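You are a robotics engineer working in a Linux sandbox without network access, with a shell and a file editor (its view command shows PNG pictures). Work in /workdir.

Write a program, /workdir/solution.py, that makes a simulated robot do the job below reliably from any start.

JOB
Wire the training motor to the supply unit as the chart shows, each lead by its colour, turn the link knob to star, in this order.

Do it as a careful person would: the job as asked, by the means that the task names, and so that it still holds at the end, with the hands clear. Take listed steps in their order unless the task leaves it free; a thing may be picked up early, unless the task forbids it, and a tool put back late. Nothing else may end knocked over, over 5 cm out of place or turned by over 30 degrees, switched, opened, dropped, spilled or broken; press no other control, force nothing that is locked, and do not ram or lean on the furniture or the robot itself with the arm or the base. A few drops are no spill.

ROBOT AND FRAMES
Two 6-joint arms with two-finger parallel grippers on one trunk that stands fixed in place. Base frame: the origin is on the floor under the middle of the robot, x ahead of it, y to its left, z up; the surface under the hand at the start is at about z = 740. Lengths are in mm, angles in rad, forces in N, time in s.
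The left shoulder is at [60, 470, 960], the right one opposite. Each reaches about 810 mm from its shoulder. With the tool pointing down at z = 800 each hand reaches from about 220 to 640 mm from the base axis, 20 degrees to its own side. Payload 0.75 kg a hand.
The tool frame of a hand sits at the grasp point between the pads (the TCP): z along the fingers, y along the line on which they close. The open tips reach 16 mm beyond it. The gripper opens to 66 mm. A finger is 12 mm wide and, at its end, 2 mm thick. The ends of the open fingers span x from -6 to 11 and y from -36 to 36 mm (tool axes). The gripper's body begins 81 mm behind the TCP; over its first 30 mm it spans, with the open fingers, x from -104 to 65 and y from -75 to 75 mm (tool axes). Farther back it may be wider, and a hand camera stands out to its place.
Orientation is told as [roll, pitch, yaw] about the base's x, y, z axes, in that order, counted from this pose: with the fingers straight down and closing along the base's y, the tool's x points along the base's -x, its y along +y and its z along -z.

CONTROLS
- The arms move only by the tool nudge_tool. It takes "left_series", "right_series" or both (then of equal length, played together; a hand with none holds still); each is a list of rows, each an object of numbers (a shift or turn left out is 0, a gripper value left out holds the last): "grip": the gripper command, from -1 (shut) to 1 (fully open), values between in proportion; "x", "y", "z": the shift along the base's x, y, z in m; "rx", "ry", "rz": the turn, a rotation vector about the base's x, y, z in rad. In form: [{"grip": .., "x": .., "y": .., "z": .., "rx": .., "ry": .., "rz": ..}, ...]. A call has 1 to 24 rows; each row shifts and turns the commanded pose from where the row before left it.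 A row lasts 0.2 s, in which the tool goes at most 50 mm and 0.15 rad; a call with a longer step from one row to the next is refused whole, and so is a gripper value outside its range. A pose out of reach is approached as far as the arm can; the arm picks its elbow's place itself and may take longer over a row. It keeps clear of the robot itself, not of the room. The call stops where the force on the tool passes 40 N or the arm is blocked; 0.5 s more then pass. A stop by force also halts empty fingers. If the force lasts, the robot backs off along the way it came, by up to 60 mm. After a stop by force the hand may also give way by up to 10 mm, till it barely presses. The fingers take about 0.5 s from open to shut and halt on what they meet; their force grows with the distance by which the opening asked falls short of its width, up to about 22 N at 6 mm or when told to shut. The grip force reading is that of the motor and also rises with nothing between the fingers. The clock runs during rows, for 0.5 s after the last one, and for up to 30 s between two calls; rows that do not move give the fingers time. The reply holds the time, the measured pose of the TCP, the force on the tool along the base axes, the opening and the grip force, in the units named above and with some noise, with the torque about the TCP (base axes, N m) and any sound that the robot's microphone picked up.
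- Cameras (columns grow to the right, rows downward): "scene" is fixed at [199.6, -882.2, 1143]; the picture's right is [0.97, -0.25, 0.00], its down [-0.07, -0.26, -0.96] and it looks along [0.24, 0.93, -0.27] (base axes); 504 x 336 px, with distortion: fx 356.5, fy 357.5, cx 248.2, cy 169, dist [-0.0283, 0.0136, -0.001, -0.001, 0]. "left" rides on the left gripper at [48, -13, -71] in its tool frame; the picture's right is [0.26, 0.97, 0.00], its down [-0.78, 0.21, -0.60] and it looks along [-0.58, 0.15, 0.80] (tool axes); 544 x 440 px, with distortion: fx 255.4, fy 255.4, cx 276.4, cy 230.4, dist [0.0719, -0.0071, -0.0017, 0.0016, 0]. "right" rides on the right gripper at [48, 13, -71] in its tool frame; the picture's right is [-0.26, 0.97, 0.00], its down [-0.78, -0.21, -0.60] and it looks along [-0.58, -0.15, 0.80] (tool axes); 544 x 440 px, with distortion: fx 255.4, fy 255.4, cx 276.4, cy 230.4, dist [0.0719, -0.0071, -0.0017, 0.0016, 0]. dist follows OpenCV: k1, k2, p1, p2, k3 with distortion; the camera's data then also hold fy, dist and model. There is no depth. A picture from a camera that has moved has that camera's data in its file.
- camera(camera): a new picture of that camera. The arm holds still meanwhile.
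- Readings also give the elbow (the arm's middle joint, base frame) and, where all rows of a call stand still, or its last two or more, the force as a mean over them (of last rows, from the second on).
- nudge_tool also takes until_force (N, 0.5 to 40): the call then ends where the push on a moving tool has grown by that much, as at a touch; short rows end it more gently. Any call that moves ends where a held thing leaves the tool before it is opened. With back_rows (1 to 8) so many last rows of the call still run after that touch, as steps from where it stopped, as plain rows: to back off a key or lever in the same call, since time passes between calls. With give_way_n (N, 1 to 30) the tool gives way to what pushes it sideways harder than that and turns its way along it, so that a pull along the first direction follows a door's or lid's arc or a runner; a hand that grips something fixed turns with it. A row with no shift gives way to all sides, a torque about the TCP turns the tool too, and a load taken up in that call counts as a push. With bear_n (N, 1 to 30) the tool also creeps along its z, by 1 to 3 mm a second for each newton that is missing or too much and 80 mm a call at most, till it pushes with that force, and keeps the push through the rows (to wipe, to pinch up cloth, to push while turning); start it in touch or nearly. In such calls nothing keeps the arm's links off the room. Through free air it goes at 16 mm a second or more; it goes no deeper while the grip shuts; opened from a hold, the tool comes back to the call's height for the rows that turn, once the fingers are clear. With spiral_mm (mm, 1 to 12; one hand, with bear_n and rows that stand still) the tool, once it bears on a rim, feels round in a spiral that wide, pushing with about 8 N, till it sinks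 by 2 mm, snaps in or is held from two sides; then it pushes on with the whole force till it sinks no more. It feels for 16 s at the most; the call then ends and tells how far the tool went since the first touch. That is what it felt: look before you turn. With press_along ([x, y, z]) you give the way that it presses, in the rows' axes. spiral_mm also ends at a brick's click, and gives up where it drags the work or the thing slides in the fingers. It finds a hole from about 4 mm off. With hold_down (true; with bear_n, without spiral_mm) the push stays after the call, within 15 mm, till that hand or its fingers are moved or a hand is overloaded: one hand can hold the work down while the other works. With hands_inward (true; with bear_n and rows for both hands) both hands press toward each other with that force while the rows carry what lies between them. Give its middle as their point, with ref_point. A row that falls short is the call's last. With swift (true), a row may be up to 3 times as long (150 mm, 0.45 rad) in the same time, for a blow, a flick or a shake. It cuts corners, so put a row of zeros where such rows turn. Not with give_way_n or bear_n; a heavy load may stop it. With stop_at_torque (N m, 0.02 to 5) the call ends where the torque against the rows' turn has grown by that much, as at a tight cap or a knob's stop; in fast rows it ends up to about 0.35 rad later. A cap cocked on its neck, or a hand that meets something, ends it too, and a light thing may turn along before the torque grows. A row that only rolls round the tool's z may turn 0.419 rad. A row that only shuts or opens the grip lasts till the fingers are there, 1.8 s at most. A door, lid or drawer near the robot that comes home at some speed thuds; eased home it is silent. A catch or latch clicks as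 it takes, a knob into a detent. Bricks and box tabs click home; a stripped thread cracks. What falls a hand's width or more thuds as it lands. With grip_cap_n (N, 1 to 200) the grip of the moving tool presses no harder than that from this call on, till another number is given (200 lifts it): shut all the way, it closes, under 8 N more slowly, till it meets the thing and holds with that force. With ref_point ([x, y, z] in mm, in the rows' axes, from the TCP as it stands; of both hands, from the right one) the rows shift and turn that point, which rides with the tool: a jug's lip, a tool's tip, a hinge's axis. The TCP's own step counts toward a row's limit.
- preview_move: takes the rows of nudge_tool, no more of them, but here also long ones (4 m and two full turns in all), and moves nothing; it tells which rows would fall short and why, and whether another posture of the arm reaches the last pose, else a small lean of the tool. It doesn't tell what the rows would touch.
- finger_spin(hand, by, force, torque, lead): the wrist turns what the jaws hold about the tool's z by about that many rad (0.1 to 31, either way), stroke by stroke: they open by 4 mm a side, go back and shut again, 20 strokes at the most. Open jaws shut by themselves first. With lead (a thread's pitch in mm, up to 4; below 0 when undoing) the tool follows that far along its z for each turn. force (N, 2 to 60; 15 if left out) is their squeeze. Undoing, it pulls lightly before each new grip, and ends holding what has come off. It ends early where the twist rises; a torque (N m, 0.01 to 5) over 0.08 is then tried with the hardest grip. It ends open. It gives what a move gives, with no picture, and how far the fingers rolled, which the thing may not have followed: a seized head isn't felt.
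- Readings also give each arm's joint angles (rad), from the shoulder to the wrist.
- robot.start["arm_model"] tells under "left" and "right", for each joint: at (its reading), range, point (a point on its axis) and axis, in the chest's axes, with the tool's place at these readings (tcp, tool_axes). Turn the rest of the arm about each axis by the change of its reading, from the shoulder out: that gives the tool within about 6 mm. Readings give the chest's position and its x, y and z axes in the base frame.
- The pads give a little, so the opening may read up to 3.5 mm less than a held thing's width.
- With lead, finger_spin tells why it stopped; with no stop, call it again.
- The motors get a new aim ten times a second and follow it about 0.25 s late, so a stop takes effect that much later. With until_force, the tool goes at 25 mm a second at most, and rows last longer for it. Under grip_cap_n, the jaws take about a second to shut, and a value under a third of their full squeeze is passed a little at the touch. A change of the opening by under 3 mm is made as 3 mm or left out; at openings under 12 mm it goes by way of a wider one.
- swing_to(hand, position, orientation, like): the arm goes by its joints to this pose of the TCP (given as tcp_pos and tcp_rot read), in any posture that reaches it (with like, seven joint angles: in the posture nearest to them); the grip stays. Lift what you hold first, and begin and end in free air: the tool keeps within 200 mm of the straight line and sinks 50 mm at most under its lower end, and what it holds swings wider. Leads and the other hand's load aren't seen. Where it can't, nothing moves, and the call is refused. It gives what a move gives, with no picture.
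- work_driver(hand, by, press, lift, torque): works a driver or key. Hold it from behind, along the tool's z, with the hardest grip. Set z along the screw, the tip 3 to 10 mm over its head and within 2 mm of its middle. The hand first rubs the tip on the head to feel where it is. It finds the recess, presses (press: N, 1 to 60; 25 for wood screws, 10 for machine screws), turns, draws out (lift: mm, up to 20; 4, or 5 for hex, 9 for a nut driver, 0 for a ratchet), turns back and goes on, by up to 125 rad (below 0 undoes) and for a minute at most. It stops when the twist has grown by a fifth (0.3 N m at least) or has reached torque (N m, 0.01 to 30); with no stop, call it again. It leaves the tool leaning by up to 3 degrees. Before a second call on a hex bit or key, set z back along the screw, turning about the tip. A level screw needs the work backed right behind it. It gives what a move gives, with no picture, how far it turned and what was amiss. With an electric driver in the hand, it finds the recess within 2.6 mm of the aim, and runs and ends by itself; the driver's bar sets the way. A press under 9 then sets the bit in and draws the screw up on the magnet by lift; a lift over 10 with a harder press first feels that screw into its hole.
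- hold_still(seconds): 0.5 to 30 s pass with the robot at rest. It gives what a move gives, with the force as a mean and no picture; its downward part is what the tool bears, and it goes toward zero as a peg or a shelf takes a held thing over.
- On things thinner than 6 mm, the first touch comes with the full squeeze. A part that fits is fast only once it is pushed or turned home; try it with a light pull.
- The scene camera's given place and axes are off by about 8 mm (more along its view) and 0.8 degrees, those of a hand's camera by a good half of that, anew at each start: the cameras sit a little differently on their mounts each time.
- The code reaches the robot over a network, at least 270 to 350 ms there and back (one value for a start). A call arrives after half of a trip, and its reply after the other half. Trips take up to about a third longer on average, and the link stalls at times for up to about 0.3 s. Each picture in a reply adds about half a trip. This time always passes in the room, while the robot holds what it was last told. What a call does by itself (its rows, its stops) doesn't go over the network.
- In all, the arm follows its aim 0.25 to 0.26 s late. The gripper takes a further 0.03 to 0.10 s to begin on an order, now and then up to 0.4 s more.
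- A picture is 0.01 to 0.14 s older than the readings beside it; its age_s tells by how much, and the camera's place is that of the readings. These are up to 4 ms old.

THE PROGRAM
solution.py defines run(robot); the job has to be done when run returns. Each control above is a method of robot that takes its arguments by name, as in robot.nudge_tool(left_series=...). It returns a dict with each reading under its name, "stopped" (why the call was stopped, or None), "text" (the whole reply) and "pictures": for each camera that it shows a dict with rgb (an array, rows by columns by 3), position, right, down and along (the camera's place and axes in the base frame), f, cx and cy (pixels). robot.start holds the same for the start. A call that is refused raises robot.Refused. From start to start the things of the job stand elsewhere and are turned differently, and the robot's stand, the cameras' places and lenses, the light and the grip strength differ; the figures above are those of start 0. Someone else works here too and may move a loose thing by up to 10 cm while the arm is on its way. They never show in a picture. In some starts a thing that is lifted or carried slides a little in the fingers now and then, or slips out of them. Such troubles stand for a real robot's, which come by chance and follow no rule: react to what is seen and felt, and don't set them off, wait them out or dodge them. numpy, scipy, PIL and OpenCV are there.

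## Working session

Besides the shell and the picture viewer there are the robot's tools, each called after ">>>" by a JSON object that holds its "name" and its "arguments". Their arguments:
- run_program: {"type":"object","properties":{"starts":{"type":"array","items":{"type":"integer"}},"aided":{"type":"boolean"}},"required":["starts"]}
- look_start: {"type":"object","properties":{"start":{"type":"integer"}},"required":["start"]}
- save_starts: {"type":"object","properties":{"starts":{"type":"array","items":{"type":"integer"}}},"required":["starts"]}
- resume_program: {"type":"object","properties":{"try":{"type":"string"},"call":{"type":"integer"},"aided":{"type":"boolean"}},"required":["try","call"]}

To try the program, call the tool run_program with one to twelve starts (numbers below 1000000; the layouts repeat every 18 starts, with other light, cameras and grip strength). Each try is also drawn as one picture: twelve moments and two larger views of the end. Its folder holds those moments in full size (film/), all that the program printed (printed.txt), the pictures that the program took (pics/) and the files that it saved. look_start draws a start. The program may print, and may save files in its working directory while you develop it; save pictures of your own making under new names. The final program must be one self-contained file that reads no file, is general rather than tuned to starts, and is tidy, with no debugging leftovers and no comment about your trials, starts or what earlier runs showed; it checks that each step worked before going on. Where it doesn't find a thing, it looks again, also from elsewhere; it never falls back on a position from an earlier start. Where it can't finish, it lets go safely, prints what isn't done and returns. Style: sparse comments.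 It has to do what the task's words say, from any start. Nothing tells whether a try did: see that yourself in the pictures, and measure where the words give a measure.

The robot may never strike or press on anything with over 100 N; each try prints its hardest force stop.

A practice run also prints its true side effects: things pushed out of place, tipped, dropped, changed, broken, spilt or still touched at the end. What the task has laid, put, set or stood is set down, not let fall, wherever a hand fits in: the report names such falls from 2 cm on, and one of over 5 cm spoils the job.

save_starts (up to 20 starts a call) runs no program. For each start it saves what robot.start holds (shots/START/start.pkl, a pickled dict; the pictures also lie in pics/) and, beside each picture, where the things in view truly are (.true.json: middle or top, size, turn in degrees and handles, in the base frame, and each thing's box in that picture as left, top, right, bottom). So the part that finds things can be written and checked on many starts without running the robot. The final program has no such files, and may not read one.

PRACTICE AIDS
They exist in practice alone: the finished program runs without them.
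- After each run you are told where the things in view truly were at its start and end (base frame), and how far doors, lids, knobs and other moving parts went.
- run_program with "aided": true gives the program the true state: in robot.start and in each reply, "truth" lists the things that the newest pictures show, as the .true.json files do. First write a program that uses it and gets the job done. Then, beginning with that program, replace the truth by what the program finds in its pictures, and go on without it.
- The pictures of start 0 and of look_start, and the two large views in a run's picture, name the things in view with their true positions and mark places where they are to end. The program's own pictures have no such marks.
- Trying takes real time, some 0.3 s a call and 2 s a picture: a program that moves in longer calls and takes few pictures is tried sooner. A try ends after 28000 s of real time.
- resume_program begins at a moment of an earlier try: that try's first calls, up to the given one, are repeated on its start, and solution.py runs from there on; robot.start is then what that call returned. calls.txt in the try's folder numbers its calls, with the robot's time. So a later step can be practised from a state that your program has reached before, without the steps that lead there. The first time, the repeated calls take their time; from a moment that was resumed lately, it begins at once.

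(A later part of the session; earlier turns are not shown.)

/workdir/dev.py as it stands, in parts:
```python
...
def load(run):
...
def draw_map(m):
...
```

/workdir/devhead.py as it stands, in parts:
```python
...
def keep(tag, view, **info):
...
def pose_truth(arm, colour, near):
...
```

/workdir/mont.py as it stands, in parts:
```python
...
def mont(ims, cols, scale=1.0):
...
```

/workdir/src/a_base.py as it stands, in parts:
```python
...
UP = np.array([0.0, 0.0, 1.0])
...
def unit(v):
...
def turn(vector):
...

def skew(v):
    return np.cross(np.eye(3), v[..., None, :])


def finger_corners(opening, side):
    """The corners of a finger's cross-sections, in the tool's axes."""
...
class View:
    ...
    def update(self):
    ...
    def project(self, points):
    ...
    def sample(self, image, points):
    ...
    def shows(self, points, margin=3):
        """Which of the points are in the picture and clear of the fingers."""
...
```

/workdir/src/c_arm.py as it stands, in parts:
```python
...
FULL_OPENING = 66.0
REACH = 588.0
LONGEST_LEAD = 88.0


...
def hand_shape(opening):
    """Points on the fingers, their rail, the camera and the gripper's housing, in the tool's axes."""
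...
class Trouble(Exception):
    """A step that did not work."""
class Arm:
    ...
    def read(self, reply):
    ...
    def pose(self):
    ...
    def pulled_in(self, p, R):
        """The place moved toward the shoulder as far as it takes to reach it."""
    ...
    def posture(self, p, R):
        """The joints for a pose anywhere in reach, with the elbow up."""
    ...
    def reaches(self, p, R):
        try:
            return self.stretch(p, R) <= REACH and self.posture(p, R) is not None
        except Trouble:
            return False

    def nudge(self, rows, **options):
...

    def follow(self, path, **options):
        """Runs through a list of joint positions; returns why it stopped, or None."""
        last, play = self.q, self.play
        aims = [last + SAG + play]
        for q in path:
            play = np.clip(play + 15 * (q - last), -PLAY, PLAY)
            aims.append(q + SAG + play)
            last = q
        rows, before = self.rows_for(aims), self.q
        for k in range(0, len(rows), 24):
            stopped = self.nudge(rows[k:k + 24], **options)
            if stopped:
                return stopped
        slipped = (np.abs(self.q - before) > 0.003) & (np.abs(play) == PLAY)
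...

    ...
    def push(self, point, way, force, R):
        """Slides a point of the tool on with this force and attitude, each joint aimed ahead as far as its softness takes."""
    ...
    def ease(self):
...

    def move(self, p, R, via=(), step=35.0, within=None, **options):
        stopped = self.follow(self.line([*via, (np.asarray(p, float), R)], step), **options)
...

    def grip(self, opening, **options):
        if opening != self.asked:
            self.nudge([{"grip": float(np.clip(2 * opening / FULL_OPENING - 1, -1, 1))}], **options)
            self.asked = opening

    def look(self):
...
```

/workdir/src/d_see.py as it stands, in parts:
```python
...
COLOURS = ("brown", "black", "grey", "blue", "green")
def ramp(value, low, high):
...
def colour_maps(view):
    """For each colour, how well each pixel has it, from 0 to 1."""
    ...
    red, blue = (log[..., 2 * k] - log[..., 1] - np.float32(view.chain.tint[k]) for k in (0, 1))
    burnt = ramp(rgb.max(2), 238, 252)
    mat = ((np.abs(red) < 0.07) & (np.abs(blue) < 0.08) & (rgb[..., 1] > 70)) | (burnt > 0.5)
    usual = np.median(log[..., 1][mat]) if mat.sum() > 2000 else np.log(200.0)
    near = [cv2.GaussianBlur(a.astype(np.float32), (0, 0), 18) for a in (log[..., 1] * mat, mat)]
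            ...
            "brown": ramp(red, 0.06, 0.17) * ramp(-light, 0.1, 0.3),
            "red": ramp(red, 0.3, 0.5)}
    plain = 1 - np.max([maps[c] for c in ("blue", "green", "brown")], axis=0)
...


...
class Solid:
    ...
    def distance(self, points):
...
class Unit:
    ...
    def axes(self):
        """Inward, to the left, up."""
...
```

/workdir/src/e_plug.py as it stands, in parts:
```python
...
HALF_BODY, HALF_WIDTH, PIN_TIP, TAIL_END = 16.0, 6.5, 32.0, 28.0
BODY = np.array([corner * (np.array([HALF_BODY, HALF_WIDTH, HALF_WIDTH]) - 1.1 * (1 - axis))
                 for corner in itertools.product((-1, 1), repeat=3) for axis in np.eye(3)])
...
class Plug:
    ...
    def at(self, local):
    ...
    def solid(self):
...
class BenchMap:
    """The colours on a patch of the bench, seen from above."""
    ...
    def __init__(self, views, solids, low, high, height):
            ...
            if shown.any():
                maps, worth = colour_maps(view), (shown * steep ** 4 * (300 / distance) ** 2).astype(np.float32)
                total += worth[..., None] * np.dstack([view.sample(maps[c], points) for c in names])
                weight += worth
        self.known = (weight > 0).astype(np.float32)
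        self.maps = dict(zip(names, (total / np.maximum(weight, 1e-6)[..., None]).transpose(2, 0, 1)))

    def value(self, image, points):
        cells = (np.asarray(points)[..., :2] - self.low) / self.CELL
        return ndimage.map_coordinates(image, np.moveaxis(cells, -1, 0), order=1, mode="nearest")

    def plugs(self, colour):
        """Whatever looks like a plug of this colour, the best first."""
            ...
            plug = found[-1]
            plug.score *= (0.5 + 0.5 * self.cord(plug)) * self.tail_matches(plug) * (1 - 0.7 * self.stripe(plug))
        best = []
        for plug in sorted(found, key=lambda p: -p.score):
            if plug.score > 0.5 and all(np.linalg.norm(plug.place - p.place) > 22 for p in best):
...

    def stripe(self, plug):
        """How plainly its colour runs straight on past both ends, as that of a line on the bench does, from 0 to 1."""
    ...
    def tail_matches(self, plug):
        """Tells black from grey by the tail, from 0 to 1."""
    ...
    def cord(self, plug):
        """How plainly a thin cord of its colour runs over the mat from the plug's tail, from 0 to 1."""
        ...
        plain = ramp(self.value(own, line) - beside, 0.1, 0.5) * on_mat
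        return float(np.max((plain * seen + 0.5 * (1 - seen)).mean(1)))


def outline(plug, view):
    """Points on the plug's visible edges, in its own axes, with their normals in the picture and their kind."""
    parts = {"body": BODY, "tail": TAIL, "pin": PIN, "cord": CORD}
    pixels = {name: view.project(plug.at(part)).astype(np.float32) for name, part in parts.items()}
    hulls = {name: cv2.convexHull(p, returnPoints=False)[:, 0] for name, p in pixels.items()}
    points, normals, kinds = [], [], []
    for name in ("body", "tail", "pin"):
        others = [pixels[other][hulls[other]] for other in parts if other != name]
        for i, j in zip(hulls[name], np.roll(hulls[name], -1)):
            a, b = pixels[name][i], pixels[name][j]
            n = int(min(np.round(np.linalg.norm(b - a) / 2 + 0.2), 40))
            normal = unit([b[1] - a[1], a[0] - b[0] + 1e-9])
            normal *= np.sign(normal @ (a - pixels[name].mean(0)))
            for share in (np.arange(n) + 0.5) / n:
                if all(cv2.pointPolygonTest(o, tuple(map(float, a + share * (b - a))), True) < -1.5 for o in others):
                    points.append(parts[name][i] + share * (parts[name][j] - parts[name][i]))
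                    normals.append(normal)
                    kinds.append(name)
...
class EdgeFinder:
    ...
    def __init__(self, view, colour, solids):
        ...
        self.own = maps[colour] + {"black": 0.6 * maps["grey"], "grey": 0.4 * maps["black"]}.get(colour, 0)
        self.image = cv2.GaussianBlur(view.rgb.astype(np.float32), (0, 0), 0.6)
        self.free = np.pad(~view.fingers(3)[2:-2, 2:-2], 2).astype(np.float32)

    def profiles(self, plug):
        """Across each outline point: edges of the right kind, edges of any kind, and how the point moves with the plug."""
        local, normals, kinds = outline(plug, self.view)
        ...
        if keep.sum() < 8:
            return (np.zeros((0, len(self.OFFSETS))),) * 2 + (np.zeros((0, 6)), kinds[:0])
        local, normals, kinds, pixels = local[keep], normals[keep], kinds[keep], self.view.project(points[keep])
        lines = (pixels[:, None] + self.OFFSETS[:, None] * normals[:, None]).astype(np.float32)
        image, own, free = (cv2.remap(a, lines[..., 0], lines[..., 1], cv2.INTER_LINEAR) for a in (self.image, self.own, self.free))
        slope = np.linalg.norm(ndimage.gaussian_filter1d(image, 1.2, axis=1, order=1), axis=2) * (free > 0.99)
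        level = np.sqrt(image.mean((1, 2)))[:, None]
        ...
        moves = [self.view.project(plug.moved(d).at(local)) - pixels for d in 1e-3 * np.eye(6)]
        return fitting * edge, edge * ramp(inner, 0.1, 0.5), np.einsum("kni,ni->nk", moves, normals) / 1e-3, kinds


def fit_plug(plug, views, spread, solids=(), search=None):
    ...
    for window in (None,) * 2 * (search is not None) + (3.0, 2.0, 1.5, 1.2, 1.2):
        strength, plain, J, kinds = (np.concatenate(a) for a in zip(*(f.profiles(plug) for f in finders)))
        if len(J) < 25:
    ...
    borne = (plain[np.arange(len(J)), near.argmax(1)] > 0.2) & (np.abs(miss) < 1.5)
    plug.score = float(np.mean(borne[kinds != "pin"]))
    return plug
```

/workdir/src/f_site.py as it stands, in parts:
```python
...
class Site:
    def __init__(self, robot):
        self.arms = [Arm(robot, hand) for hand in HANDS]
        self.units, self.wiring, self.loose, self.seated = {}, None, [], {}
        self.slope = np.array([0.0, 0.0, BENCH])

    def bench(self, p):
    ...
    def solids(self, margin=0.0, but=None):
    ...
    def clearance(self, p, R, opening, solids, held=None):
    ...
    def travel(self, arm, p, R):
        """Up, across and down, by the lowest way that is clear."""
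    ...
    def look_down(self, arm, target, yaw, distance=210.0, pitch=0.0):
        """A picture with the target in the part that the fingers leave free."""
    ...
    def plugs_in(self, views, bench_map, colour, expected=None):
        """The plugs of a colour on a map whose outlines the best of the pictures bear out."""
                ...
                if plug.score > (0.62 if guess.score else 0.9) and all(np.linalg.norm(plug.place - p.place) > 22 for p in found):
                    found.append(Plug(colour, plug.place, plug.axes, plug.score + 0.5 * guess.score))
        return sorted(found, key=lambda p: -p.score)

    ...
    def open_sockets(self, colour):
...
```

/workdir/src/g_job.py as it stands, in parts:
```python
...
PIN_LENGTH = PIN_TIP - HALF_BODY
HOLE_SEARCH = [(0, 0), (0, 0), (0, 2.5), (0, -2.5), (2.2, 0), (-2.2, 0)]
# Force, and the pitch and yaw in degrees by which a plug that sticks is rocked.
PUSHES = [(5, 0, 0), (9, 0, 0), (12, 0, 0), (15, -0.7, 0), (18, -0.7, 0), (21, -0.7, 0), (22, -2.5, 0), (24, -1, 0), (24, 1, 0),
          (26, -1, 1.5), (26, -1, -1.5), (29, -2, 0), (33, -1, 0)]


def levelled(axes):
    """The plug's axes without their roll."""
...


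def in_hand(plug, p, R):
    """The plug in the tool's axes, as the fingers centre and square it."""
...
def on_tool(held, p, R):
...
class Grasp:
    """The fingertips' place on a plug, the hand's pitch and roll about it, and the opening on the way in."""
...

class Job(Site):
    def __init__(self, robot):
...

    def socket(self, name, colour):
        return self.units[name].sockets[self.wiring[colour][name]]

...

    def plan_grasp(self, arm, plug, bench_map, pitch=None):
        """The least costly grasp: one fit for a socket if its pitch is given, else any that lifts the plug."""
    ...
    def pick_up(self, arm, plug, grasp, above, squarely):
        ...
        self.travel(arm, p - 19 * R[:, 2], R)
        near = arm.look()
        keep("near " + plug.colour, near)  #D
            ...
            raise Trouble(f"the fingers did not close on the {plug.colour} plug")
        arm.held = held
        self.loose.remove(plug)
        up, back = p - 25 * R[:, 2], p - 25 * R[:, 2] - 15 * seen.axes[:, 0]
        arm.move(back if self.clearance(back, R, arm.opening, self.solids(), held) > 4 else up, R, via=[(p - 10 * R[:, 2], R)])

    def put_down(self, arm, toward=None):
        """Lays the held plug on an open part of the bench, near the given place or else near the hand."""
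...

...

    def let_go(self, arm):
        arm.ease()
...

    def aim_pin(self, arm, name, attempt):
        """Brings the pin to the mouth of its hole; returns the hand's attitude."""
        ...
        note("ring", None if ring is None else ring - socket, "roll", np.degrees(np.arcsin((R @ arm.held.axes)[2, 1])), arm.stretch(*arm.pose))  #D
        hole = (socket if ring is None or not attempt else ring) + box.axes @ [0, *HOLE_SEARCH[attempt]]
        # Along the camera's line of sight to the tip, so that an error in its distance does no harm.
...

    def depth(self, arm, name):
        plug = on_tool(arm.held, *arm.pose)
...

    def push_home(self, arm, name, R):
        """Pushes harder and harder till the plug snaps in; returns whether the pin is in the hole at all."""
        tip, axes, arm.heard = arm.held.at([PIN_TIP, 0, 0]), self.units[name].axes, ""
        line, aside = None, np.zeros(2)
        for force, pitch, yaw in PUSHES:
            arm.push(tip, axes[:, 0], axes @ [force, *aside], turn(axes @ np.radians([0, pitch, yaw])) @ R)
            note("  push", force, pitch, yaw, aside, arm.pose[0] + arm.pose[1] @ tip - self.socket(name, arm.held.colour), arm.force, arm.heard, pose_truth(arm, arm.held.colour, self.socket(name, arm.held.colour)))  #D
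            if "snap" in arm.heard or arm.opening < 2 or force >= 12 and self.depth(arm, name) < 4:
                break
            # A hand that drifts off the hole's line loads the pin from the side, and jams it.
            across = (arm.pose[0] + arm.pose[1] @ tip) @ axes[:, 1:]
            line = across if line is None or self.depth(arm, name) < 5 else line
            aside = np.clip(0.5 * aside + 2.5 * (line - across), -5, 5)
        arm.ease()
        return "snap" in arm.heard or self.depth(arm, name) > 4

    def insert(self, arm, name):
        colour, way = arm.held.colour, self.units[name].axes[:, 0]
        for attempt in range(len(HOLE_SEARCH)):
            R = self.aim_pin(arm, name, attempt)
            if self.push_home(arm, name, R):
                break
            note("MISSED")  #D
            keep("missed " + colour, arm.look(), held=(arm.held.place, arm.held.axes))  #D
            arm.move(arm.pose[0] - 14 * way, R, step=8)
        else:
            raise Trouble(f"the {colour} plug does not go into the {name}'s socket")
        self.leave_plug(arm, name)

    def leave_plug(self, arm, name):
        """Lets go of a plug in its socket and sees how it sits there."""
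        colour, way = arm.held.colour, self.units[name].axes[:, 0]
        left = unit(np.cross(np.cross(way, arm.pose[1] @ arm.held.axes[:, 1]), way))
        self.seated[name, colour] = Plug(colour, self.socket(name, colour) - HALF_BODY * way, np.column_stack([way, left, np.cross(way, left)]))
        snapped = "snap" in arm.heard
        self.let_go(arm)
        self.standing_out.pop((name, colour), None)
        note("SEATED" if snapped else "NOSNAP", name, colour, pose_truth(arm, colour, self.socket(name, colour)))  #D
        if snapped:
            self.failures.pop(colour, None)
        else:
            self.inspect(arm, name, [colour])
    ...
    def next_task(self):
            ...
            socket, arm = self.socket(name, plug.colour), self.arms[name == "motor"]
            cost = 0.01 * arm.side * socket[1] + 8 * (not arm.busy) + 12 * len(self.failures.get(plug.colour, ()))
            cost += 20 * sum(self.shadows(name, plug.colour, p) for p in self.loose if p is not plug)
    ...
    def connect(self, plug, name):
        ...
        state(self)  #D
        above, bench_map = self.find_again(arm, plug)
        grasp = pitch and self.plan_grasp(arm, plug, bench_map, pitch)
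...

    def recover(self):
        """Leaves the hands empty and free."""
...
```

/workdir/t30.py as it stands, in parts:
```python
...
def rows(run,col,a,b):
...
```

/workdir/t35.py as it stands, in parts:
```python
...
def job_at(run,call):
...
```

View /workdir/v/a.png

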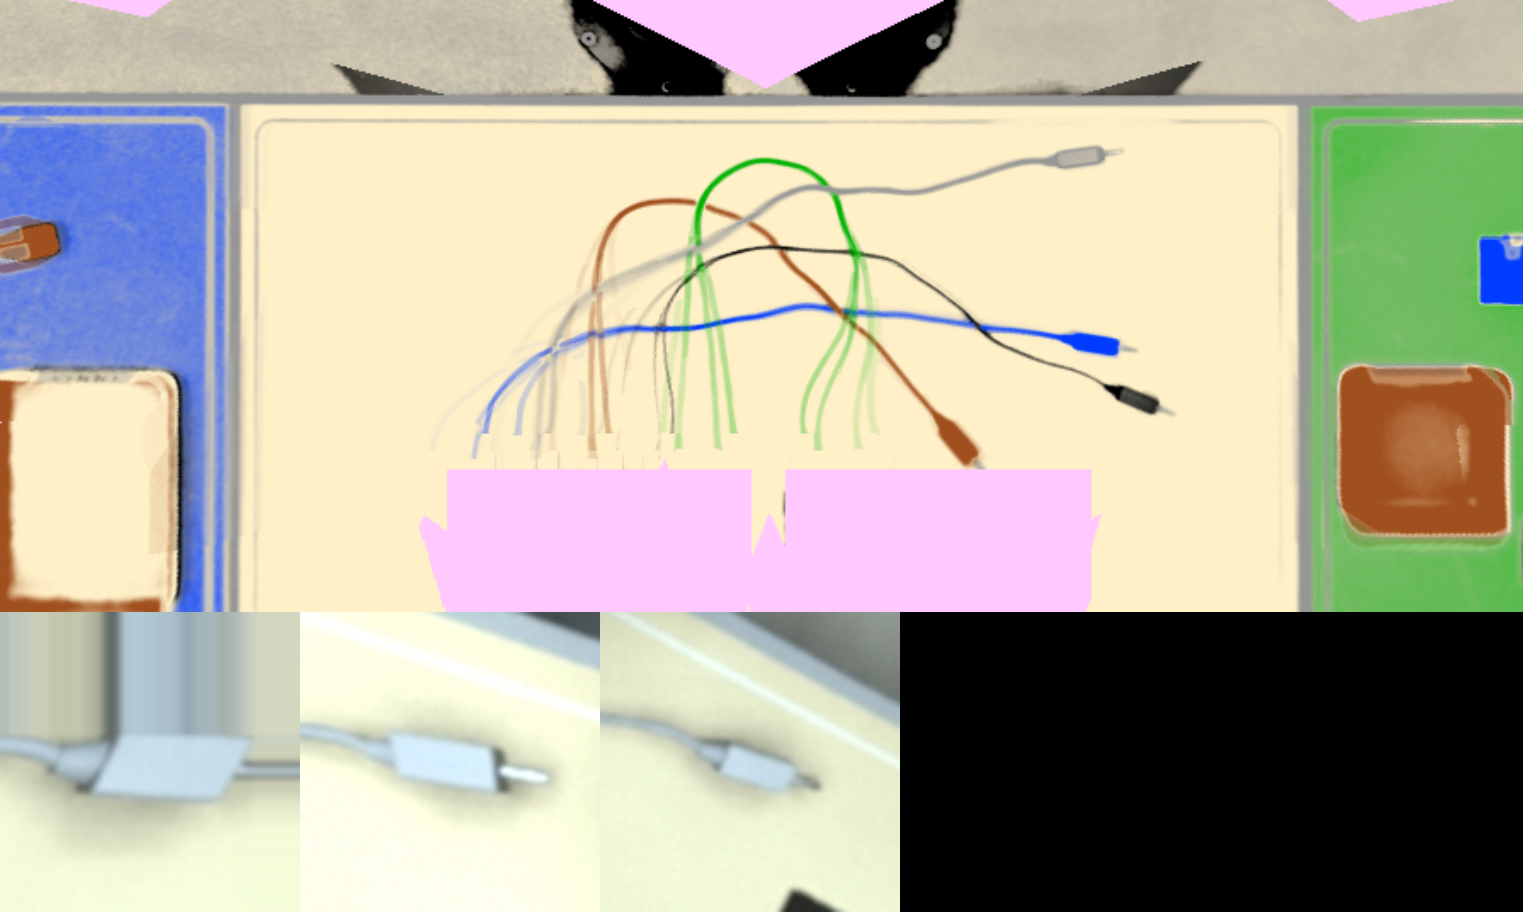

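```bash
cd /workdir && cat > t51.py <<'E'
exec(open('t35.py').read().split("if __name__")[0])
D,V,job=job_at('021_start7',265); c=np.array([305,232,755.])
for v in V[56:66]+V[:11]:
    if v.shows(c[None]).all():
        x,y=v.project(c).astype(int); M=colour_maps(v); print(v.call,v.hand,v.rgb[y,x],v.rgb[min(y+25,439),x],{k:round(float(m[y,x]),2) for k,m in M.items()},v.chain.tint)
E
python t51.py; cat t36.py
```

```text
257 left [216 239 255] [255 255 234] {'blue': 0.0, 'green': 0.0, 'brown': 0.0, 'red': 0.0, 'black': 0.0, 'grey': 0.0, 'mat': 1.0} [-0.02 -0.14]
263 left [201 225 238] [226 228 199] {'blue': 0.0, 'green': 0.0, 'brown': 0.0, 'red': 0.0, 'black': 0.0, 'grey': 0.99, 'mat': 0.01} [-0.02 -0.14]
265 left [199 222 235] [240 248 213] {'blue': 0.0, 'green': 0.0, 'brown': 0.0, 'red': 0.0, 'black': 0.0, 'grey': 1.0, 'mat': 0.0} [-0.02 -0.14]
5 left [206 210 182] [237 244 211] {'blue': 0.0, 'green': 0.0, 'brown': 0.0, 'red': 0.0, 'black': 0.0, 'grey': 0.0, 'mat': 1.0} [-0.02 -0.14]
11 left [194 217 231] [198 201 175] {'blue': 0.0, 'green': 0.0, 'brown': 0.0, 'red': 0.0, 'black': 0.0, 'grey': 1.0, 'mat': 0.0} [-0.02 -0.14]
13 left [230 254 255] [255 255 240] {'blue': 0.0, 'green': 0.0, 'brown': 0.0, 'red': 0.0, 'black': 0.0, 'grey': 0.0, 'mat': 1.0} [-0.02 -0.14]
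25 left [178 181 160] [243 248 214] {'blue': 0.0, 'green': 0.0, 'brown': 0.0, 'red': 0.0, 'black': 0.0, 'grey': 0.0, 'mat': 1.0} [-0.02 -0.14]
exec(open('t35.py').read().split("if __name__")[0])
def note(*a): pass
for run in sys.argv[1:]:
    D,V=load(run); call=min(D['states']); D,V,job=job_at(run,call)
    W=[v for v in V if v.tag in('survey','sockets') and v.call<=call]
    for v in W: v.chain.error=job.arms[v.hand=='right'].chain.error; v.update()
    m=BenchMap(W,job.solids(4),(190,-560),(640,560),job.bench([400,0])+7.5)
    out=[]
    for col in('black','grey'):
        T=[np.array(t['centre']) for t in D['truth'] if t['name']==col+' plug']
        out.append(col+' '+' '.join(f"{p.score:.2f}{'' if min(np.linalg.norm(p.at([8,0,0])-t) for t in T)<12 else 'X'}/{m.tail_matches(p):.1f}" for p in job.plugs_in(W,m,col)))
    print(run,out)
```

```bash
cd /workdir && cp -r src src_021 && python - <<'E'
import re
def sub(f,a,b):
    s=open(f).read(); assert s.count(a)==1,(f,a,s.count(a)); open(f,'w').write(s.replace(a,b))
f='src/d_see.py'
sub(f,'''    burnt = ramp(rgb.max(2), 238, 252)
    mat = ((np.abs(red) < 0.07) & (np.abs(blue) < 0.08) & (rgb[..., 1] > 70)) | (burnt > 0.5)
''','''    burnt = ramp(rgb[..., 0], 238, 252)
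    mat = ((np.abs(red) < 0.07) & (np.abs(blue) < 0.08) & (rgb[..., 1] > 70)) | (rgb.max(2) > 245)
''')
sub(f,'''            "red": ramp(red, 0.3, 0.5)}''','''            "red": ramp(red, 0.3, 0.5), "burnt": burnt}''')
f='src/e_plug.py'
sub(f,'''                maps, worth = colour_maps(view), (shown * steep ** 4 * (300 / distance) ** 2).astype(np.float32)
''','''                maps = colour_maps(view)
                worth = (shown * steep ** 4 * (300 / distance) ** 2 * (1 - 0.7 * view.sample(maps["burnt"], points))).astype(np.float32)
''')
sub(f,'''        return float(np.max((plain * seen + 0.5 * (1 - seen)).mean(1)))
''','''        return float(np.max((plain * seen + 0.5 * (1 - seen)).mean(1)))

    def follow_cord(self, plug, steps=24, step=5.0):
        """Places along the plug's cord where it is plain to see: how far from the tail, the place, the heading."""
        own, bends = self.maps[plug.colour], np.linspace(-0.3, 0.3, 9)
        tracks, totals = np.array([[[*plug.at([-TAIL_END, 0, 0])[:2], heading(plug.axes) + np.pi, 0]]]), np.zeros(1)
        for _ in range(steps):
            x, y, angle, _ = np.repeat(tracks[:, -1], len(bends), 0).T
            bend = np.tile(bends, len(tracks))
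            along = np.column_stack([np.cos(angle + bend), np.sin(angle + bend)])
            spots, aside = np.column_stack([x, y]) + step * along, 7 * along[:, ::-1] * [-1, 1]
            plain = self.value(own, spots) - np.maximum(self.value(own, spots + aside), self.value(own, spots - aside))
            totals = np.repeat(totals, len(bends)) + plain - 2 * bend ** 2
            best = np.argsort(-totals)[:200]
            ends = np.column_stack([spots, angle + bend, plain])[best, None]
            tracks, totals = np.hstack([tracks[best // len(bends)], ends]), totals[best]
        track = tracks[0]
        return [(k * step, track[k, :2], track[k - 1:k + 2, 2].mean()) for k in range(3, steps)
                if track[k - 1:k + 2, 3].min() > 0.3 and track[1:k, 3].mean() > 0.2]
''')
sub(f,'''        self.image = cv2.GaussianBlur(view.rgb.astype(np.float32), (0, 0), 0.6)
''','''        self.foreign = np.max([maps[c] for c in COLOURS if c != colour and {c, colour} != {"black", "grey"}], axis=0)
        self.image = cv2.GaussianBlur(view.rgb.astype(np.float32), (0, 0), 0.6)
''')
sub(f,'''            return (np.zeros((0, len(self.OFFSETS))),) * 2 + (np.zeros((0, 6)), kinds[:0])''','''            return (np.zeros((0, len(self.OFFSETS))),) * 2 + (np.zeros((0, 6)), keep[:0], keep[:0])''')
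sub(f,'''        """Across each outline point: edges of the right kind, edges of any kind, and how the point moves with the plug."""''',
'''        """For each outline point: edges across it of the right and of any kind, its slopes, whether it counts and is covered."""''')
sub(f,'''        image, own, free = (cv2.remap(a, lines[..., 0], lines[..., 1], cv2.INTER_LINEAR) for a in (self.image, self.own, self.free))
''','''        image, own, foreign, free = (cv2.remap(a, lines[..., 0], lines[..., 1], cv2.INTER_LINEAR)
                                     for a in (self.image, self.own, self.foreign, self.free))
        covered = (foreign - own)[:, (self.OFFSETS < 0) & (self.OFFSETS > -3)].mean(1) > 0.3
''')
sub(f,'''        return fitting * edge, edge * ramp(inner, 0.1, 0.5), np.einsum("kni,ni->nk", moves, normals) / 1e-3, kinds
''','''        return fitting * edge, edge * ramp(inner, 0.1, 0.5), np.einsum("kni,ni->nk", moves, normals) / 1e-3, kinds != "pin", covered
''')
sub(f,'''        strength, plain, J, kinds = (np''','''        strength, plain, J, counts, covered = (np''')
sub(f,'''    plug.score = float(np.mean(borne[kinds != "pin"]))''','''    plug.score = float(np.sum(borne & counts & ~covered) / max(np.sum(counts & ~covered), 0.7 * counts.sum(), 1))''')
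sub('src/a_base.py','''def skew(v):''','''def heading(axes):
    return np.arctan2(axes[1, 0], axes[0, 0])


def skew(v):''')
E
cat > t52.py <<'E'
exec(open('t35.py').read().split("if __name__")[0])
from multiprocessing import Pool
def note(*a): pass
def one(run):
    D,V=load(run); groups=[]; out=[]
    for v in V:
        if v.tag in('survey','sockets'):
            if groups and v.call-groups[-1][-1].call<6: groups[-1].append(v)
            else: groups.append([v])
    for g in groups:
        later=[c for c in D['states'] if c>=g[-1].call]
        if not later: continue
        _,V2,job=job_at(run,min(later)); W=[v for v in V2 if g[0].call<=v.call<=g[-1].call]
        for v in W: v.chain.error=job.arms[v.hand=='right'].chain.error; v.update()
        m=BenchMap(W,job.solids(4),(190,-560),(640,560),job.bench([400,0])+7.5); line=''
        for col in COLOURS:
            T=[np.array(t['centre']) for c in D['calls'][g[0].call:g[-1].call] for t in c[2].get('truth',[]) if t['name']==col+' plug' and t['centre'][2]<775]
            F=job.plugs_in(W,m,col) if job.open_sockets(col) else []
            ok=[bool(T) and min(np.linalg.norm(p.at([8,0,0])-t) for t in T)<14 for p in F]
            real=[p.score for p,k in zip(F,ok) if k]; false=[p.score for p,k in zip(F,ok) if not k]
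            if len(real)<len(job.open_sockets(col)): line+=f' MISSING {col}'
            if real and min(real)<1.35: line+=f' {col} {min(real):.2f}'
            if false and max(false)>1.0: line+=f' {col}X{max(false):.2f}'
        out.append(f'[{g[-1].call}]{line}')
    return run+' '+' | '.join(out)
if __name__=='__main__':
    with Pool(6) as P:
        for l in P.imap(one,[d.split('/')[1] for a in sys.argv[1:] for d in sorted(glob.glob(f'runs/{a}_start*'))]): print(l)
E
nproc; time OMP_NUM_THREADS=1 python t52.py 021
```

```text
2
021_start0 [62] brownX1.03 greyX1.00 | [227] brownX1.20
021_start1 [62] | [195] | [292] grey 1.33 greyX1.02 | [367] grey 1.24 greenX1.01 | [393] grey 1.30
021_start10 [62] brownX1.20 grey 1.32 greyX1.12 | [216] brownX1.28 greyX1.18
021_start11 [62] MISSING brown brownX1.66 MISSING black blackX1.48 greyX1.14 MISSING blue blueX1.66 MISSING green greenX1.67 | [219] brownX1.16 greyX1.10
021_start13 [62] | [225]
021_start14 [62] brownX1.18 | [206] brownX1.15 | [346] brownX1.16 | [394] brownX1.04
021_start16 [62] | [233] | [363] | [474]
021_start2 [62] brownX1.13 | [200] brownX1.03 | [399] brownX1.19
021_start4 [62] brownX1.28 blackX1.21 | [198] brownX1.25 blackX1.22 | [359]
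021_start6 [62] brownX1.18 | [215] | [421] black 1.17
021_start7 [62] | [110] | [265] | [383] greyX1.01
021_start8 [62] | [213]
real	2m4.235s
user	3m41.322s
sys	0m19.711s
```

```bash
cd /workdir && cat > t53.py <<'E'
exec(open('t35.py').read().split("if __name__")[0])
def note(*a): pass
ims=[]
for run in sys.argv[1:]:
    D,V=load(run); call=min(D['states']); D,V,job=job_at(run,call)
    W=[v for v in V if v.tag in('survey','sockets') and v.call<=call]
    for v in W: v.chain.error=job.arms[v.hand=='right'].chain.error; v.update()
    m=BenchMap(W,job.solids(4),(190,-560),(640,560),job.bench([400,0])+7.5); im=draw_map(m); line=''
    for col in COLOURS:
        for k,p in enumerate(job.plugs_in(W,m,col)):
            c=m.follow_cord(p); line+=f' {col[:3]}{p.score:.2f}/{len(c)}'
            for _,x,a in c: cv2.circle(im,tuple(((x-m.low)/m.CELL).round().astype(int)[::-1].tolist()),1,(0,0,255),-1)
            cv2.circle(im,tuple(((p.place[:2]-m.low)/m.CELL).round().astype(int)[::-1].tolist()),16,(255,0,255) if k<2 else (0,0,255),1)
    print(run,line); ims.append(im)
cv2.imwrite('v/a.png',mont(ims,2,1))
E
python t53.py 021_start4 021_start10 021_start14 021_start2 021_start6 021_start11
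```

```text
021_start4  bro1.67/18 bro1.66/21 bro1.28/21 bro0.96/19 bla1.61/21 bla1.60/21 bla1.21/21 bla0.99/0 gre1.64/21 gre1.63/21 blu1.67/21 blu1.66/21 gre1.67/21 gre1.66/21
021_start10  bro1.61/21 bro1.52/18 bro1.20/16 bro1.15/7 bro1.09/7 bro0.93/8 bla1.62/21 bla1.53/21 gre1.50/21 gre1.32/0 gre1.12/21 gre0.96/21 blu1.67/21 blu1.57/7 blu0.96/21 gre1.67/21 gre1.66/21
021_start14  bro1.58/19 bro1.48/13 bro1.18/21 bla1.59/21 bla1.58/21 gre1.60/21 gre1.51/21 blu1.67/21 blu1.63/21 blu0.97/21 gre1.67/17 gre1.67/21 gre0.94/21
021_start2  bro1.62/21 bro1.61/21 bro1.13/5 bla1.61/21 bla1.60/21 gre1.66/21 gre1.60/21 gre0.93/21 gre0.89/21 blu1.66/21 blu1.65/21 gre1.67/21 gre1.64/21
021_start6  bro1.66/21 bro1.65/21 bro1.18/0 bro1.03/5 bla1.53/21 bla1.50/13 gre1.62/21 gre1.56/21 blu1.66/21 blu1.63/21 blu0.93/21 gre1.66/21 gre1.66/18
021_start11  bro1.66/21 bro1.64/21 bro1.21/17 bro1.20/10 bla1.60/21 bla1.48/15 gre1.56/21 gre1.45/21 gre1.14/19 gre1.06/21 blu1.66/21 blu1.65/21 blu0.91/21 gre1.67/21 gre1.58/21
```

View /workdir/v/a.png

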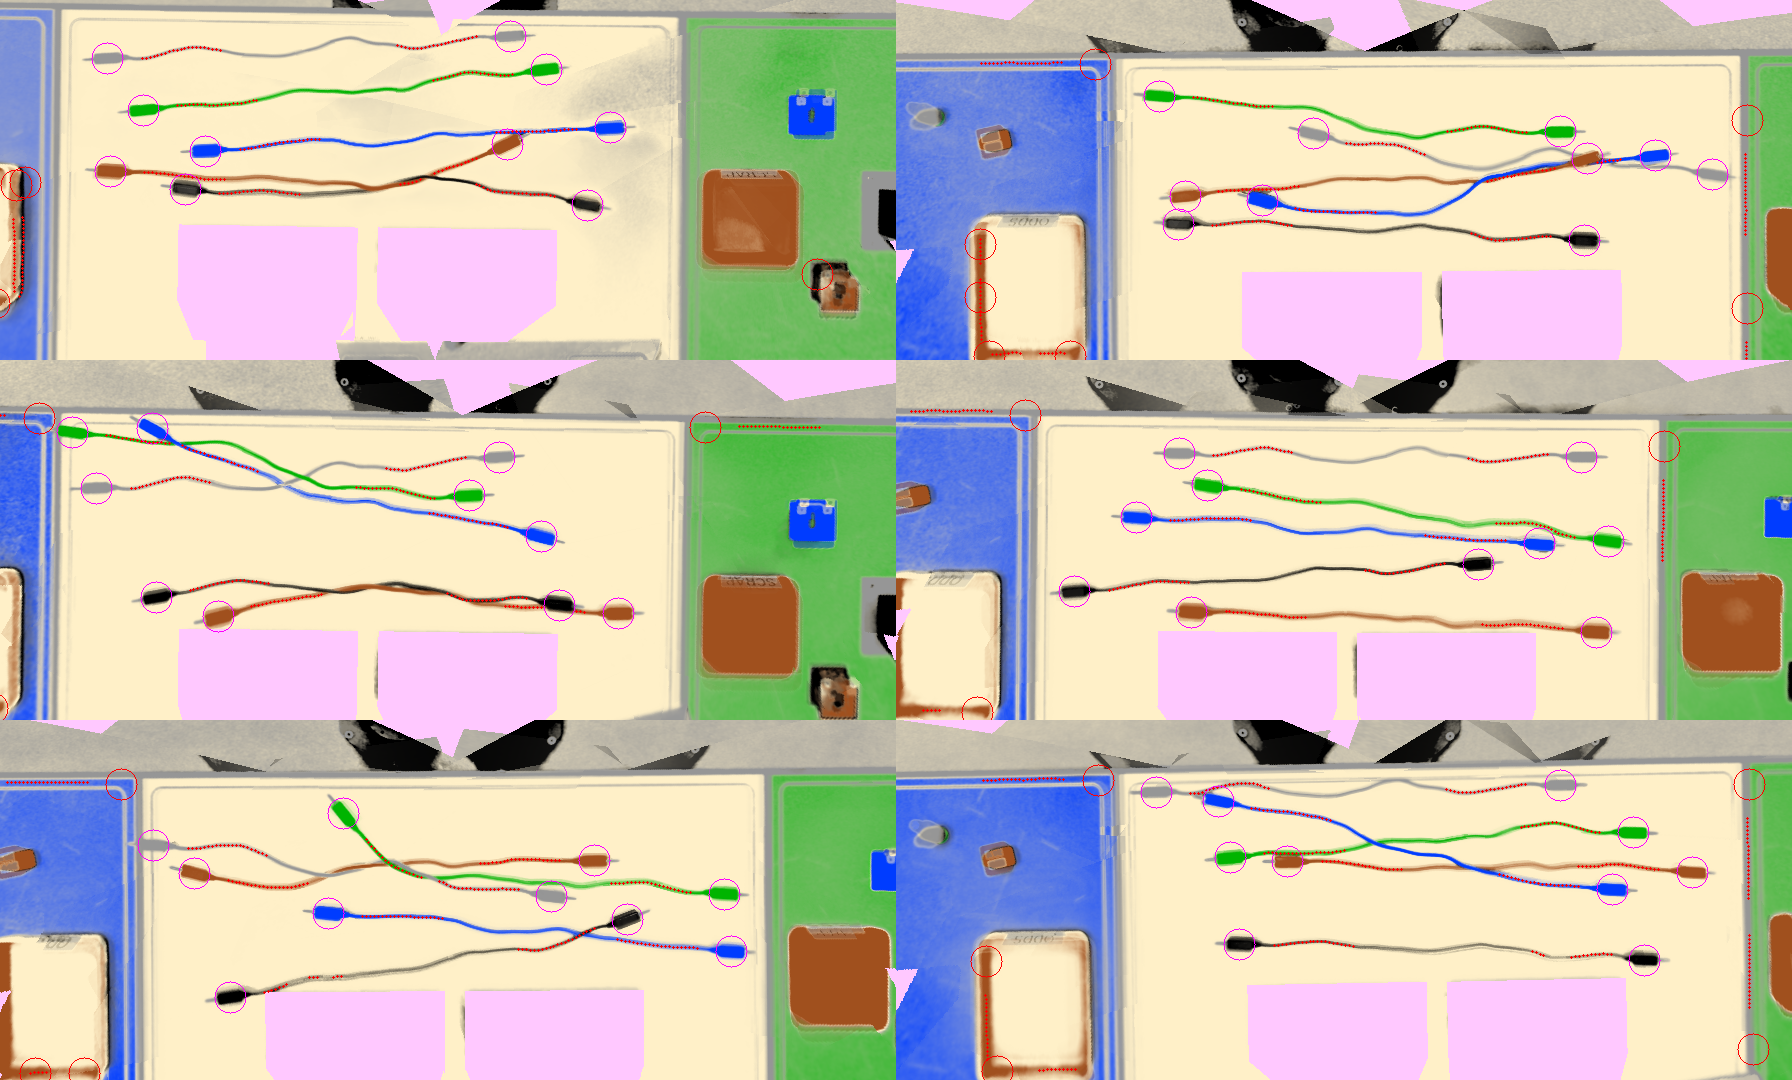

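```bash
cd /workdir && python - <<'E'
import re
def sub(f,a,b):
    s=open(f).read(); assert s.count(a)==1,(f,a,s.count(a)); open(f,'w').write(s.replace(a,b))
def between(f,a,b,new):
    s=open(f).read(); i=s.index(a); j=s.index(b,i); open(f,'w').write(s[:i]+new+s[j:])
f='src/e_plug.py'
sub(f,'''        self.maps = dict(zip(names, (total / np.maximum(weight, 1e-6)[..., None]).transpose(2, 0, 1)))
''','''        self.maps = dict(zip(names, (total / np.maximum(weight, 1e-6)[..., None]).transpose(2, 0, 1)))
        bare = cv2.morphologyEx(np.uint8((self.maps["mat"] > 0.5) | (weight == 0)), cv2.MORPH_OPEN, np.ones((6, 6)))
        patches = ndimage.label(cv2.morphologyEx(bare, cv2.MORPH_CLOSE, np.ones((25, 25))))[0]
        self.on_mat = np.float32(patches == 1 + np.argmax(np.bincount(patches.ravel(), self.known.ravel(), 2)[1:]))
''')
sub(f,'''            plug.score *= (0.5 + 0.5 * self.cord(plug)) * self.tail_matches(plug) * (1 - 0.7 * self.stripe(plug))
''','''            plug.score *= (0.5 + 0.5 * self.cord(plug)) * self.tail_matches(plug) * (1 - 0.7 * self.stripe(plug))
            plug.score *= 0.55 + 0.45 * self.value(self.on_mat, plug.at(BODY)).mean()
''')
f='src/c_arm.py'
sub(f,'''REACH = 588.0
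''','''REACH = 588.0
TRUNK_RADIUS = 180.0
''')
sub(f,'''        try:
            return self.stretch(p, R) <= REACH and self.posture(p, R) is not None
''','''        if self.stretch(p, R) > REACH or np.hypot(*(p + hand_shape(26) @ R.T)[:, :2].T).min() < TRUNK_RADIUS:
            return False
        try:
            return self.posture(p, R) is not None
''')
between(f,'    def move(self','    def grip(','''    def feel_round(self, way):
        self.ease()
        self.nudge([{"x": 0.0}] * 2, press_along=list(map(float, way)), bear_n=9, spiral_mm=5)

    def move(self, p, R, via=(), step=35.0):
        return self.follow(self.line([*via, (np.asarray(p, float), R)], step))

''')
sub(f,'    def follow(self, path, **options):','    def follow(self, path):')
sub(f,'self.nudge(rows[k:k + 24], **options)','self.nudge(rows[k:k + 24])')
sub(f,'    def grip(self, opening, **options):','    def grip(self, opening):')
sub(f,'- 1, -1, 1))}], **options)','- 1, -1, 1))}])')
f='src/f_site.py'
sub(f,'''self.seated = {}, None, [], {}
''','''self.seated, self.not_there = {}, None, [], {}, []
''')
sub(f,'''                    found.append(Plug(colour, plug.place, plug.axes, plug.score + 0.5 * guess.score))
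''','''                    doubts = sum(p.colour == colour and np.linalg.norm(p.place - plug.place) < 20 for p in self.not_there)
                    found.append(Plug(colour, plug.place, plug.axes, plug.score + 0.5 * guess.score - 0.2 * doubts))
''')
f='src/g_job.py'
between(f,'HOLE_SEARCH','def levelled','''# Force, and the pitch and yaw in degrees by which a plug that sticks is rocked.
PUSHES = [(5, 0, 0), (9, 0, 0), (12, 0, 0), (15, -0.7, 0), (18, -0.7, 0), (21, -0.7, 0), (22, -2.5, 0), (22, 1.5, 0), (22, -1.5, 0),
          (23, -1, 1.5), (23, -1, -1.5), (23, 3, 0), (24, 0, 0), (25, -3.5, 0), (28, -1, 0)]


''')
between(f,'class Job','    def socket(','''def body_grasps(plug, pitch=None):
    """Grasps on a plug's body with their costs: ones fit for a socket if its pitch is given, else any that lift it."""
    places = (-4, -8, -1) if pitch else (-4, -11, 4, 11)
    pitches = (pitch,) if pitch else np.radians([15, 0, 30, 45, -20])
    rolls = np.radians([0, 8, -8, 16, -16] if pitch else [0, 12, -12, 22, -22])
    for along, (opening, aside), rise, tilt, roll in itertools.product(
            places, ((26, 0), (21, 0), (21, 2), (21, -2), (18, 0)), (-2.8, -1.2, 0.4), pitches, rolls):
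        gap = opening / 2 - abs(aside) - HALF_WIDTH
        cost = 0.12 * abs(along + 4) + 2.5 / gap + 0.5 * (rise + 2.8) + 6 * abs(roll) + 2 * abs(tilt - pitches[0])
        if rise + HALF_WIDTH * abs(roll) < 1.6:
            yield cost + 2.5 * (pitch is None), plug, Grasp(along, aside, rise, tilt, roll, opening)


def cord_grasps(plug, bench_map):
    """Grasps on a plug's cord with their costs; each stretch of cord stands in for a plug."""
    for run, spot, angle in bench_map.follow_cord(plug):
        for way, tilt, roll in itertools.product((np.pi, 0), np.radians([0, 20]), np.radians([0, 10, -10])):
            stretch = Plug(plug.colour, [*spot, bench_map.height - 5], turn((angle + way) * UP))
            yield 5.5 + 0.012 * run + 6 * abs(roll) + 2 * tilt + 0.2 * (way == 0), stretch, Grasp(0, 0, -3, tilt, roll, 20)


class Job(Site):
    def __init__(self, robot):
        super().__init__(robot)
        self.tries, self.failures, self.standing_out = collections.Counter(), collections.defaultdict(list), {}

''')
between(f,'    def plan_grasp','        near = arm.look()','''    def plan_grasp(self, arm, plug, bench_map, grasps):
        """The least costly of these grasps, given what lies about and what has failed here: cost, target, grasp."""
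        solids = [s for s in self.solids() if s.distance(plug.place) < 330]
        others = [p.solid() for c in COLOURS for p in bench_map.plugs(c) if p.score > 0.8 and np.linalg.norm(p.place - plug.place) > 10]
        clutter = np.max([bench_map.maps[c] for c in COLOURS if c != plug.colour], axis=0)
        failed = [failure for place, *failure in self.failures[plug.colour] if np.linalg.norm(place - plug.place) < 30]
        options, best = [], (np.inf, None, None)
        for cost, target, grasp in grasps:
            along, aside, rise = grasp.spot
            swept = [[x, side * y, 0] for side in (1, -1) for x in along + np.linspace(-6, 6, 5)
                     for y in np.linspace(8.5 if target is plug else 4, grasp.opening / 2 + side * aside + 4, 4)]
            cost += (12 if rise < -2 else 5) * bench_map.value(clutter, target.at(swept)).mean()
            for on_body, spot, roll in failed:
                alike = np.linalg.norm((target.at(grasp.spot) - spot)[:2]) < (2.5 if on_body else 15) and abs(grasp.roll - roll) < 0.2
                cost += (on_body == (target is plug)) * (2.5 + 2 * alike)
            options.append((cost, target, grasp))
        for cost, target, grasp in sorted(options, key=lambda option: option[0]):
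            if cost >= best[0]:
                break
            p, R = grasp.pose(target)
            low = min(c[2] for side in (1, -1) for c in p + finger_corners(grasp.opening, side)[:4] @ R.T)
            if target is plug and low < min(self.bench(p), plug.place[2] - HALF_WIDTH) + 0.8 or arm.stretch(p, R) > REACH:
                continue
            room = self.clearance(p, R, grasp.opening, solids)
            way_in = [p - 19 * R[:, 2] + rise * UP for rise in (0, 15, 30, 50)]
            if room > 1.5 and all(self.clearance(at, R, grasp.opening, solids) > 3 for at in way_in) and arm.reaches(p, R):
                cost += 0.6 * max(0, 5 - room) + 1.5 * max(0, 1.5 - self.clearance(p, R, grasp.opening, others))
                best = min(best, (cost, target, grasp), key=lambda option: option[0])
        note("grasp", arm.hand, best[0], best[1] and (best[1] is plug or best[1].place, best[2].spot, np.degrees([best[2].pitch, best[2].roll]), best[2].opening))  #D
        return best

    def find_again(self, arm, plug):
        """Looks at a loose plug from above and sets it where it lies now; returns the picture and its map."""
        lost = False
        for _ in range(4):
            view = self.look_down(arm, plug.place, *((0.0, 290.0, -0.15) if lost else (heading(plug.axes),)))
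            keep("above " + plug.colour, view)  #D
            bench_map = BenchMap([view], self.solids(3), plug.place[:2] - 150, plug.place[:2] + 150, self.bench(plug.place) + 7.5)
            found = self.plugs_in([view], bench_map, plug.colour, plug)
            if found:
                now = min(found, key=lambda p: np.linalg.norm(p.place - plug.place) - 150 * p.score)
                settled = np.linalg.norm(now.place - plug.place) < 35
                plug.place, plug.axes = now.place, now.axes
                if settled:
                    return view, bench_map
            elif lost:
                break
            lost = not found
        self.loose.remove(plug)
        self.not_there.append(plug)
        raise Trouble(f"the {plug.colour} plug is not where it was")

    def hover(self, arm, target, grasp):
        p, R = grasp.pose(target)
        arm.grip(grasp.opening)
        self.travel(arm, arm.pulled_in(p - 19 * R[:, 2], R), R)
        return p, R

    def pinch_cord(self, arm, plug, stretch, grasp):
        p, R = self.hover(arm, stretch, grasp)
        keep("cord " + plug.colour, arm.look())  #D
        for back in (7, 0):
            arm.move(p - back * R[:, 2], R)
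        arm.grip(0)
        note("pinched", arm.pose[0] - p, arm.opening, arm.force)  #D
        if not 1 < arm.opening < 8:
            self.let_go(arm)
            raise Trouble(f"the fingers did not close on the {plug.colour} cord")
        arm.held = in_hand(stretch, *arm.pose)
        self.loose.remove(plug)

    def pick_up(self, arm, plug, grasp, above, squarely):
        self.hover(arm, plug, grasp)
''')
sub(f,'''        up, back = p - 25 * R[:, 2], p - 25 * R[:, 2] - 15 * seen.axes[:, 0]
''','''        up, back = (arm.pulled_in(p - 25 * R[:, 2] - shift * seen.axes[:, 0], R) for shift in (0, 15))
''')
between(f,'    def put_down','    def let_go','''    def open_place(self, name):
        """Before a unit's outer end, where no wired lead comes to lie."""
        box = self.units[name]
        return box.middle + box.axes @ [-150, 130 * np.sign(box.middle[1] - np.mean([b.middle[1] for b in self.units.values()])), 0]

    def put_down(self, arm, goal=None):
        """Lays what is held on an open part of the bench, as near the goal as its lead and the arm allow."""
        held, yaw = arm.held, heading(arm.pose[1] @ arm.held.axes)
        goal = self.open_place("supply" if arm.side > 0 else "motor") if goal is None else goal
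        front = min(box.middle[0] for box in self.units.values())
        ends = [p.place for p in [*self.loose, *self.seated.values()] if p.colour == held.colour]

        def cost(spot):
            crowd = sum(max(0, 75 - np.linalg.norm(spot - p.place)) for p in self.loose)
            return np.linalg.norm((spot - goal)[:2]) + 5 * crowd + sum(3 * max(0, np.linalg.norm(spot - e) - 390) for e in ends)

        spots = [np.array([x, y, self.bench([x, y])]) for x in np.arange(front - 120, front - 215, -22) for y in np.arange(-300, 301, 25)]
        for spot in sorted(spots, key=cost):
            R = turn(yaw * UP) @ held.axes.T
            p = spot + HALF_WIDTH * UP - R @ held.place
            p[2] += 1.5 + max(0, spot[2] - (p + hand_shape(13) @ R.T)[:, 2].min())
            if self.clearance(p, R, 26, self.solids(), held) > 8 and arm.reaches(p, R):
                self.travel(arm, p + 12 * UP, R)
                arm.move(p, R, step=6)
                break
        note("put down", on_tool(held, *arm.pose).place, arm.opening)  #D
        if arm.opening > 1:
            self.loose.append(on_tool(held, *arm.pose))
        self.let_go(arm)

''')
sub(f,'    def aim_pin(self, arm, name, attempt):','    def aim_pin(self, arm, name, anew):')
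between(f,'        hole = (socket if ring','    def depth(','''        hole = ring if anew and ring is not None else socket
        # Along the camera's line of sight to the tip, so that an error in its distance does no harm.
        sight = R @ unit(tip - arm.chain.mount[0])
        for gaps in ((12, 6, 2, -1.5), (7, 3, -1.5)):
            for gap in gaps:
                arm.move(hole - gap * sight - R @ tip, R)
                note("  in", gap, arm.pose[0] + arm.pose[1] @ tip - (hole - gap * sight), pose_truth(arm, colour, socket))  #D
            miss = arm.pose[0] + arm.pose[1] @ tip - hole
            if np.linalg.norm(miss - sight * (miss @ way) / (sight @ way)) < 2.2:
                break
        return R

''')
between(f,'    def push_home','    def leave_plug','''    def push_home(self, arm, name, R):
        """Pushes harder and harder till the plug snaps in; returns whether the pin is in the hole at all."""
        tip, axes = arm.held.at([PIN_TIP, 0, 0]), self.units[name].axes
        line, aside = None, np.zeros(2)
        for force, pitch, yaw in PUSHES:
            if "snap" in arm.heard:
                break
            stopped = arm.push(tip, axes[:, 0], axes @ [force, *aside], turn(axes @ np.radians([0, pitch, yaw])) @ R)
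            note("  push", force, pitch, yaw, aside, arm.pose[0] + arm.pose[1] @ tip - self.socket(name, arm.held.colour), arm.force, arm.heard, pose_truth(arm, arm.held.colour, self.socket(name, arm.held.colour)))  #D
            if stopped:
                arm.heard = ""
            if stopped or arm.opening < 2 or force >= 12 and self.depth(arm, name) < 4.5:
                break
            # A hand that drifts off the hole's line loads the pin from the side, and jams it.
            across = (arm.pose[0] + arm.pose[1] @ tip) @ axes[:, 1:]
            line = across if line is None or self.depth(arm, name) < 5 else line
            aside = np.clip(0.5 * aside + 2.5 * (line - across), -5, 5)
        arm.ease()
        return "snap" in arm.heard or self.depth(arm, name) > 7

    def insert(self, arm, name):
        colour, way = arm.held.colour, self.units[name].axes[:, 0]
        for attempt in range(3):
            R = self.aim_pin(arm, name, attempt > 0)
            arm.heard = ""
            if self.push_home(arm, name, R):
                return self.leave_plug(arm, name)
            note("MISSED")  #D
            keep("missed " + colour, arm.look(), held=(arm.held.place, arm.held.axes))  #D
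            arm.feel_round(way)
            note("felt", self.depth(arm, name), pose_truth(arm, colour, self.socket(name, colour)), arm.reply["stopped"])  #D
            if self.depth(arm, name) > 4.5 and self.push_home(arm, name, R):
                return self.leave_plug(arm, name)
            for _ in range(2):
                arm.move(arm.pose[0] - (self.depth(arm, name) + 12) * way, R, step=8)
        raise Trouble(f"the {colour} plug does not go into the {name}'s socket")

''')
sub(f,'''            self.failures.pop(colour, None)
''','''            self.tries[colour], self.failures[colour] = 0, []
''')
sub(f,'''        arm.held = held
        if 10.5 < arm.opening < 18:''','''        arm.held, arm.heard = held, ""
        if 10.5 < arm.opening < 18:''')
sub(f,'12 * len(self.failures.get(plug.colour, ()))','7 * self.tries[plug.colour]')
between(f,'''        above, bench_map = self.find_again''','    def recover','''        self.tries[plug.colour] += 1
        above, bench_map = self.find_again(arm, plug)
        cost, target, grasp = self.plan_grasp(arm, plug, bench_map, body_grasps(plug, pitch) if pitch else [])
        direct = cost < 5.5
        for other in self.arms * (not direct):
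            option = self.plan_grasp(other, plug, bench_map, [*body_grasps(plug), *cord_grasps(plug, bench_map)])
            if option[0] + 2 * (other is not arm) < cost:
                (cost, target, grasp), arm = option, other
        if grasp is None:
            raise Trouble(f"the {plug.colour} plug cannot be grasped where it lies")
''')
E
grep -n "def connect" -A22 src/g_job.py
```

```text
402:    def connect(self, plug, name):
403-        """Puts the plug into its socket, or else moves it to where it can be taken better."""
404-        hands = self.hands_for(name, plug.colour)
405-        if not hands:
406-            raise Trouble(f"the {name}'s socket for the {plug.colour} lead is out of reach")
407-        within = [arm for arm in self.arms if np.linalg.norm((plug.place - arm.chain.points[1])[:2]) < 700]
408-        arm, pitch = ([hand for hand in hands if hand[0] in within] or hands)[0]
409-        if arm not in within:
410-            arm, pitch = self.arms[int(plug.place[1] < 0)], None
411-        note("TASK", plug.colour, name, arm.hand, pitch and np.degrees(pitch), plug.place)  #D
412-        state(self)  #D
413-        self.tries[plug.colour] += 1
414-        above, bench_map = self.find_again(arm, plug)
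415-        cost, target, grasp = self.plan_grasp(arm, plug, bench_map, body_grasps(plug, pitch) if pitch else [])
416-        direct = cost < 5.5
417-        for other in self.arms * (not direct):
418-            option = self.plan_grasp(other, plug, bench_map, [*body_grasps(plug), *cord_grasps(plug, bench_map)])
419-            if option[0] + 2 * (other is not arm) < cost:
420-                (cost, target, grasp), arm = option, other
421-        if grasp is None:
422-            raise Trouble(f"the {plug.colour} plug cannot be grasped where it lies")
423-    def recover(self):
424-        """Leaves the hands empty and free."""
```

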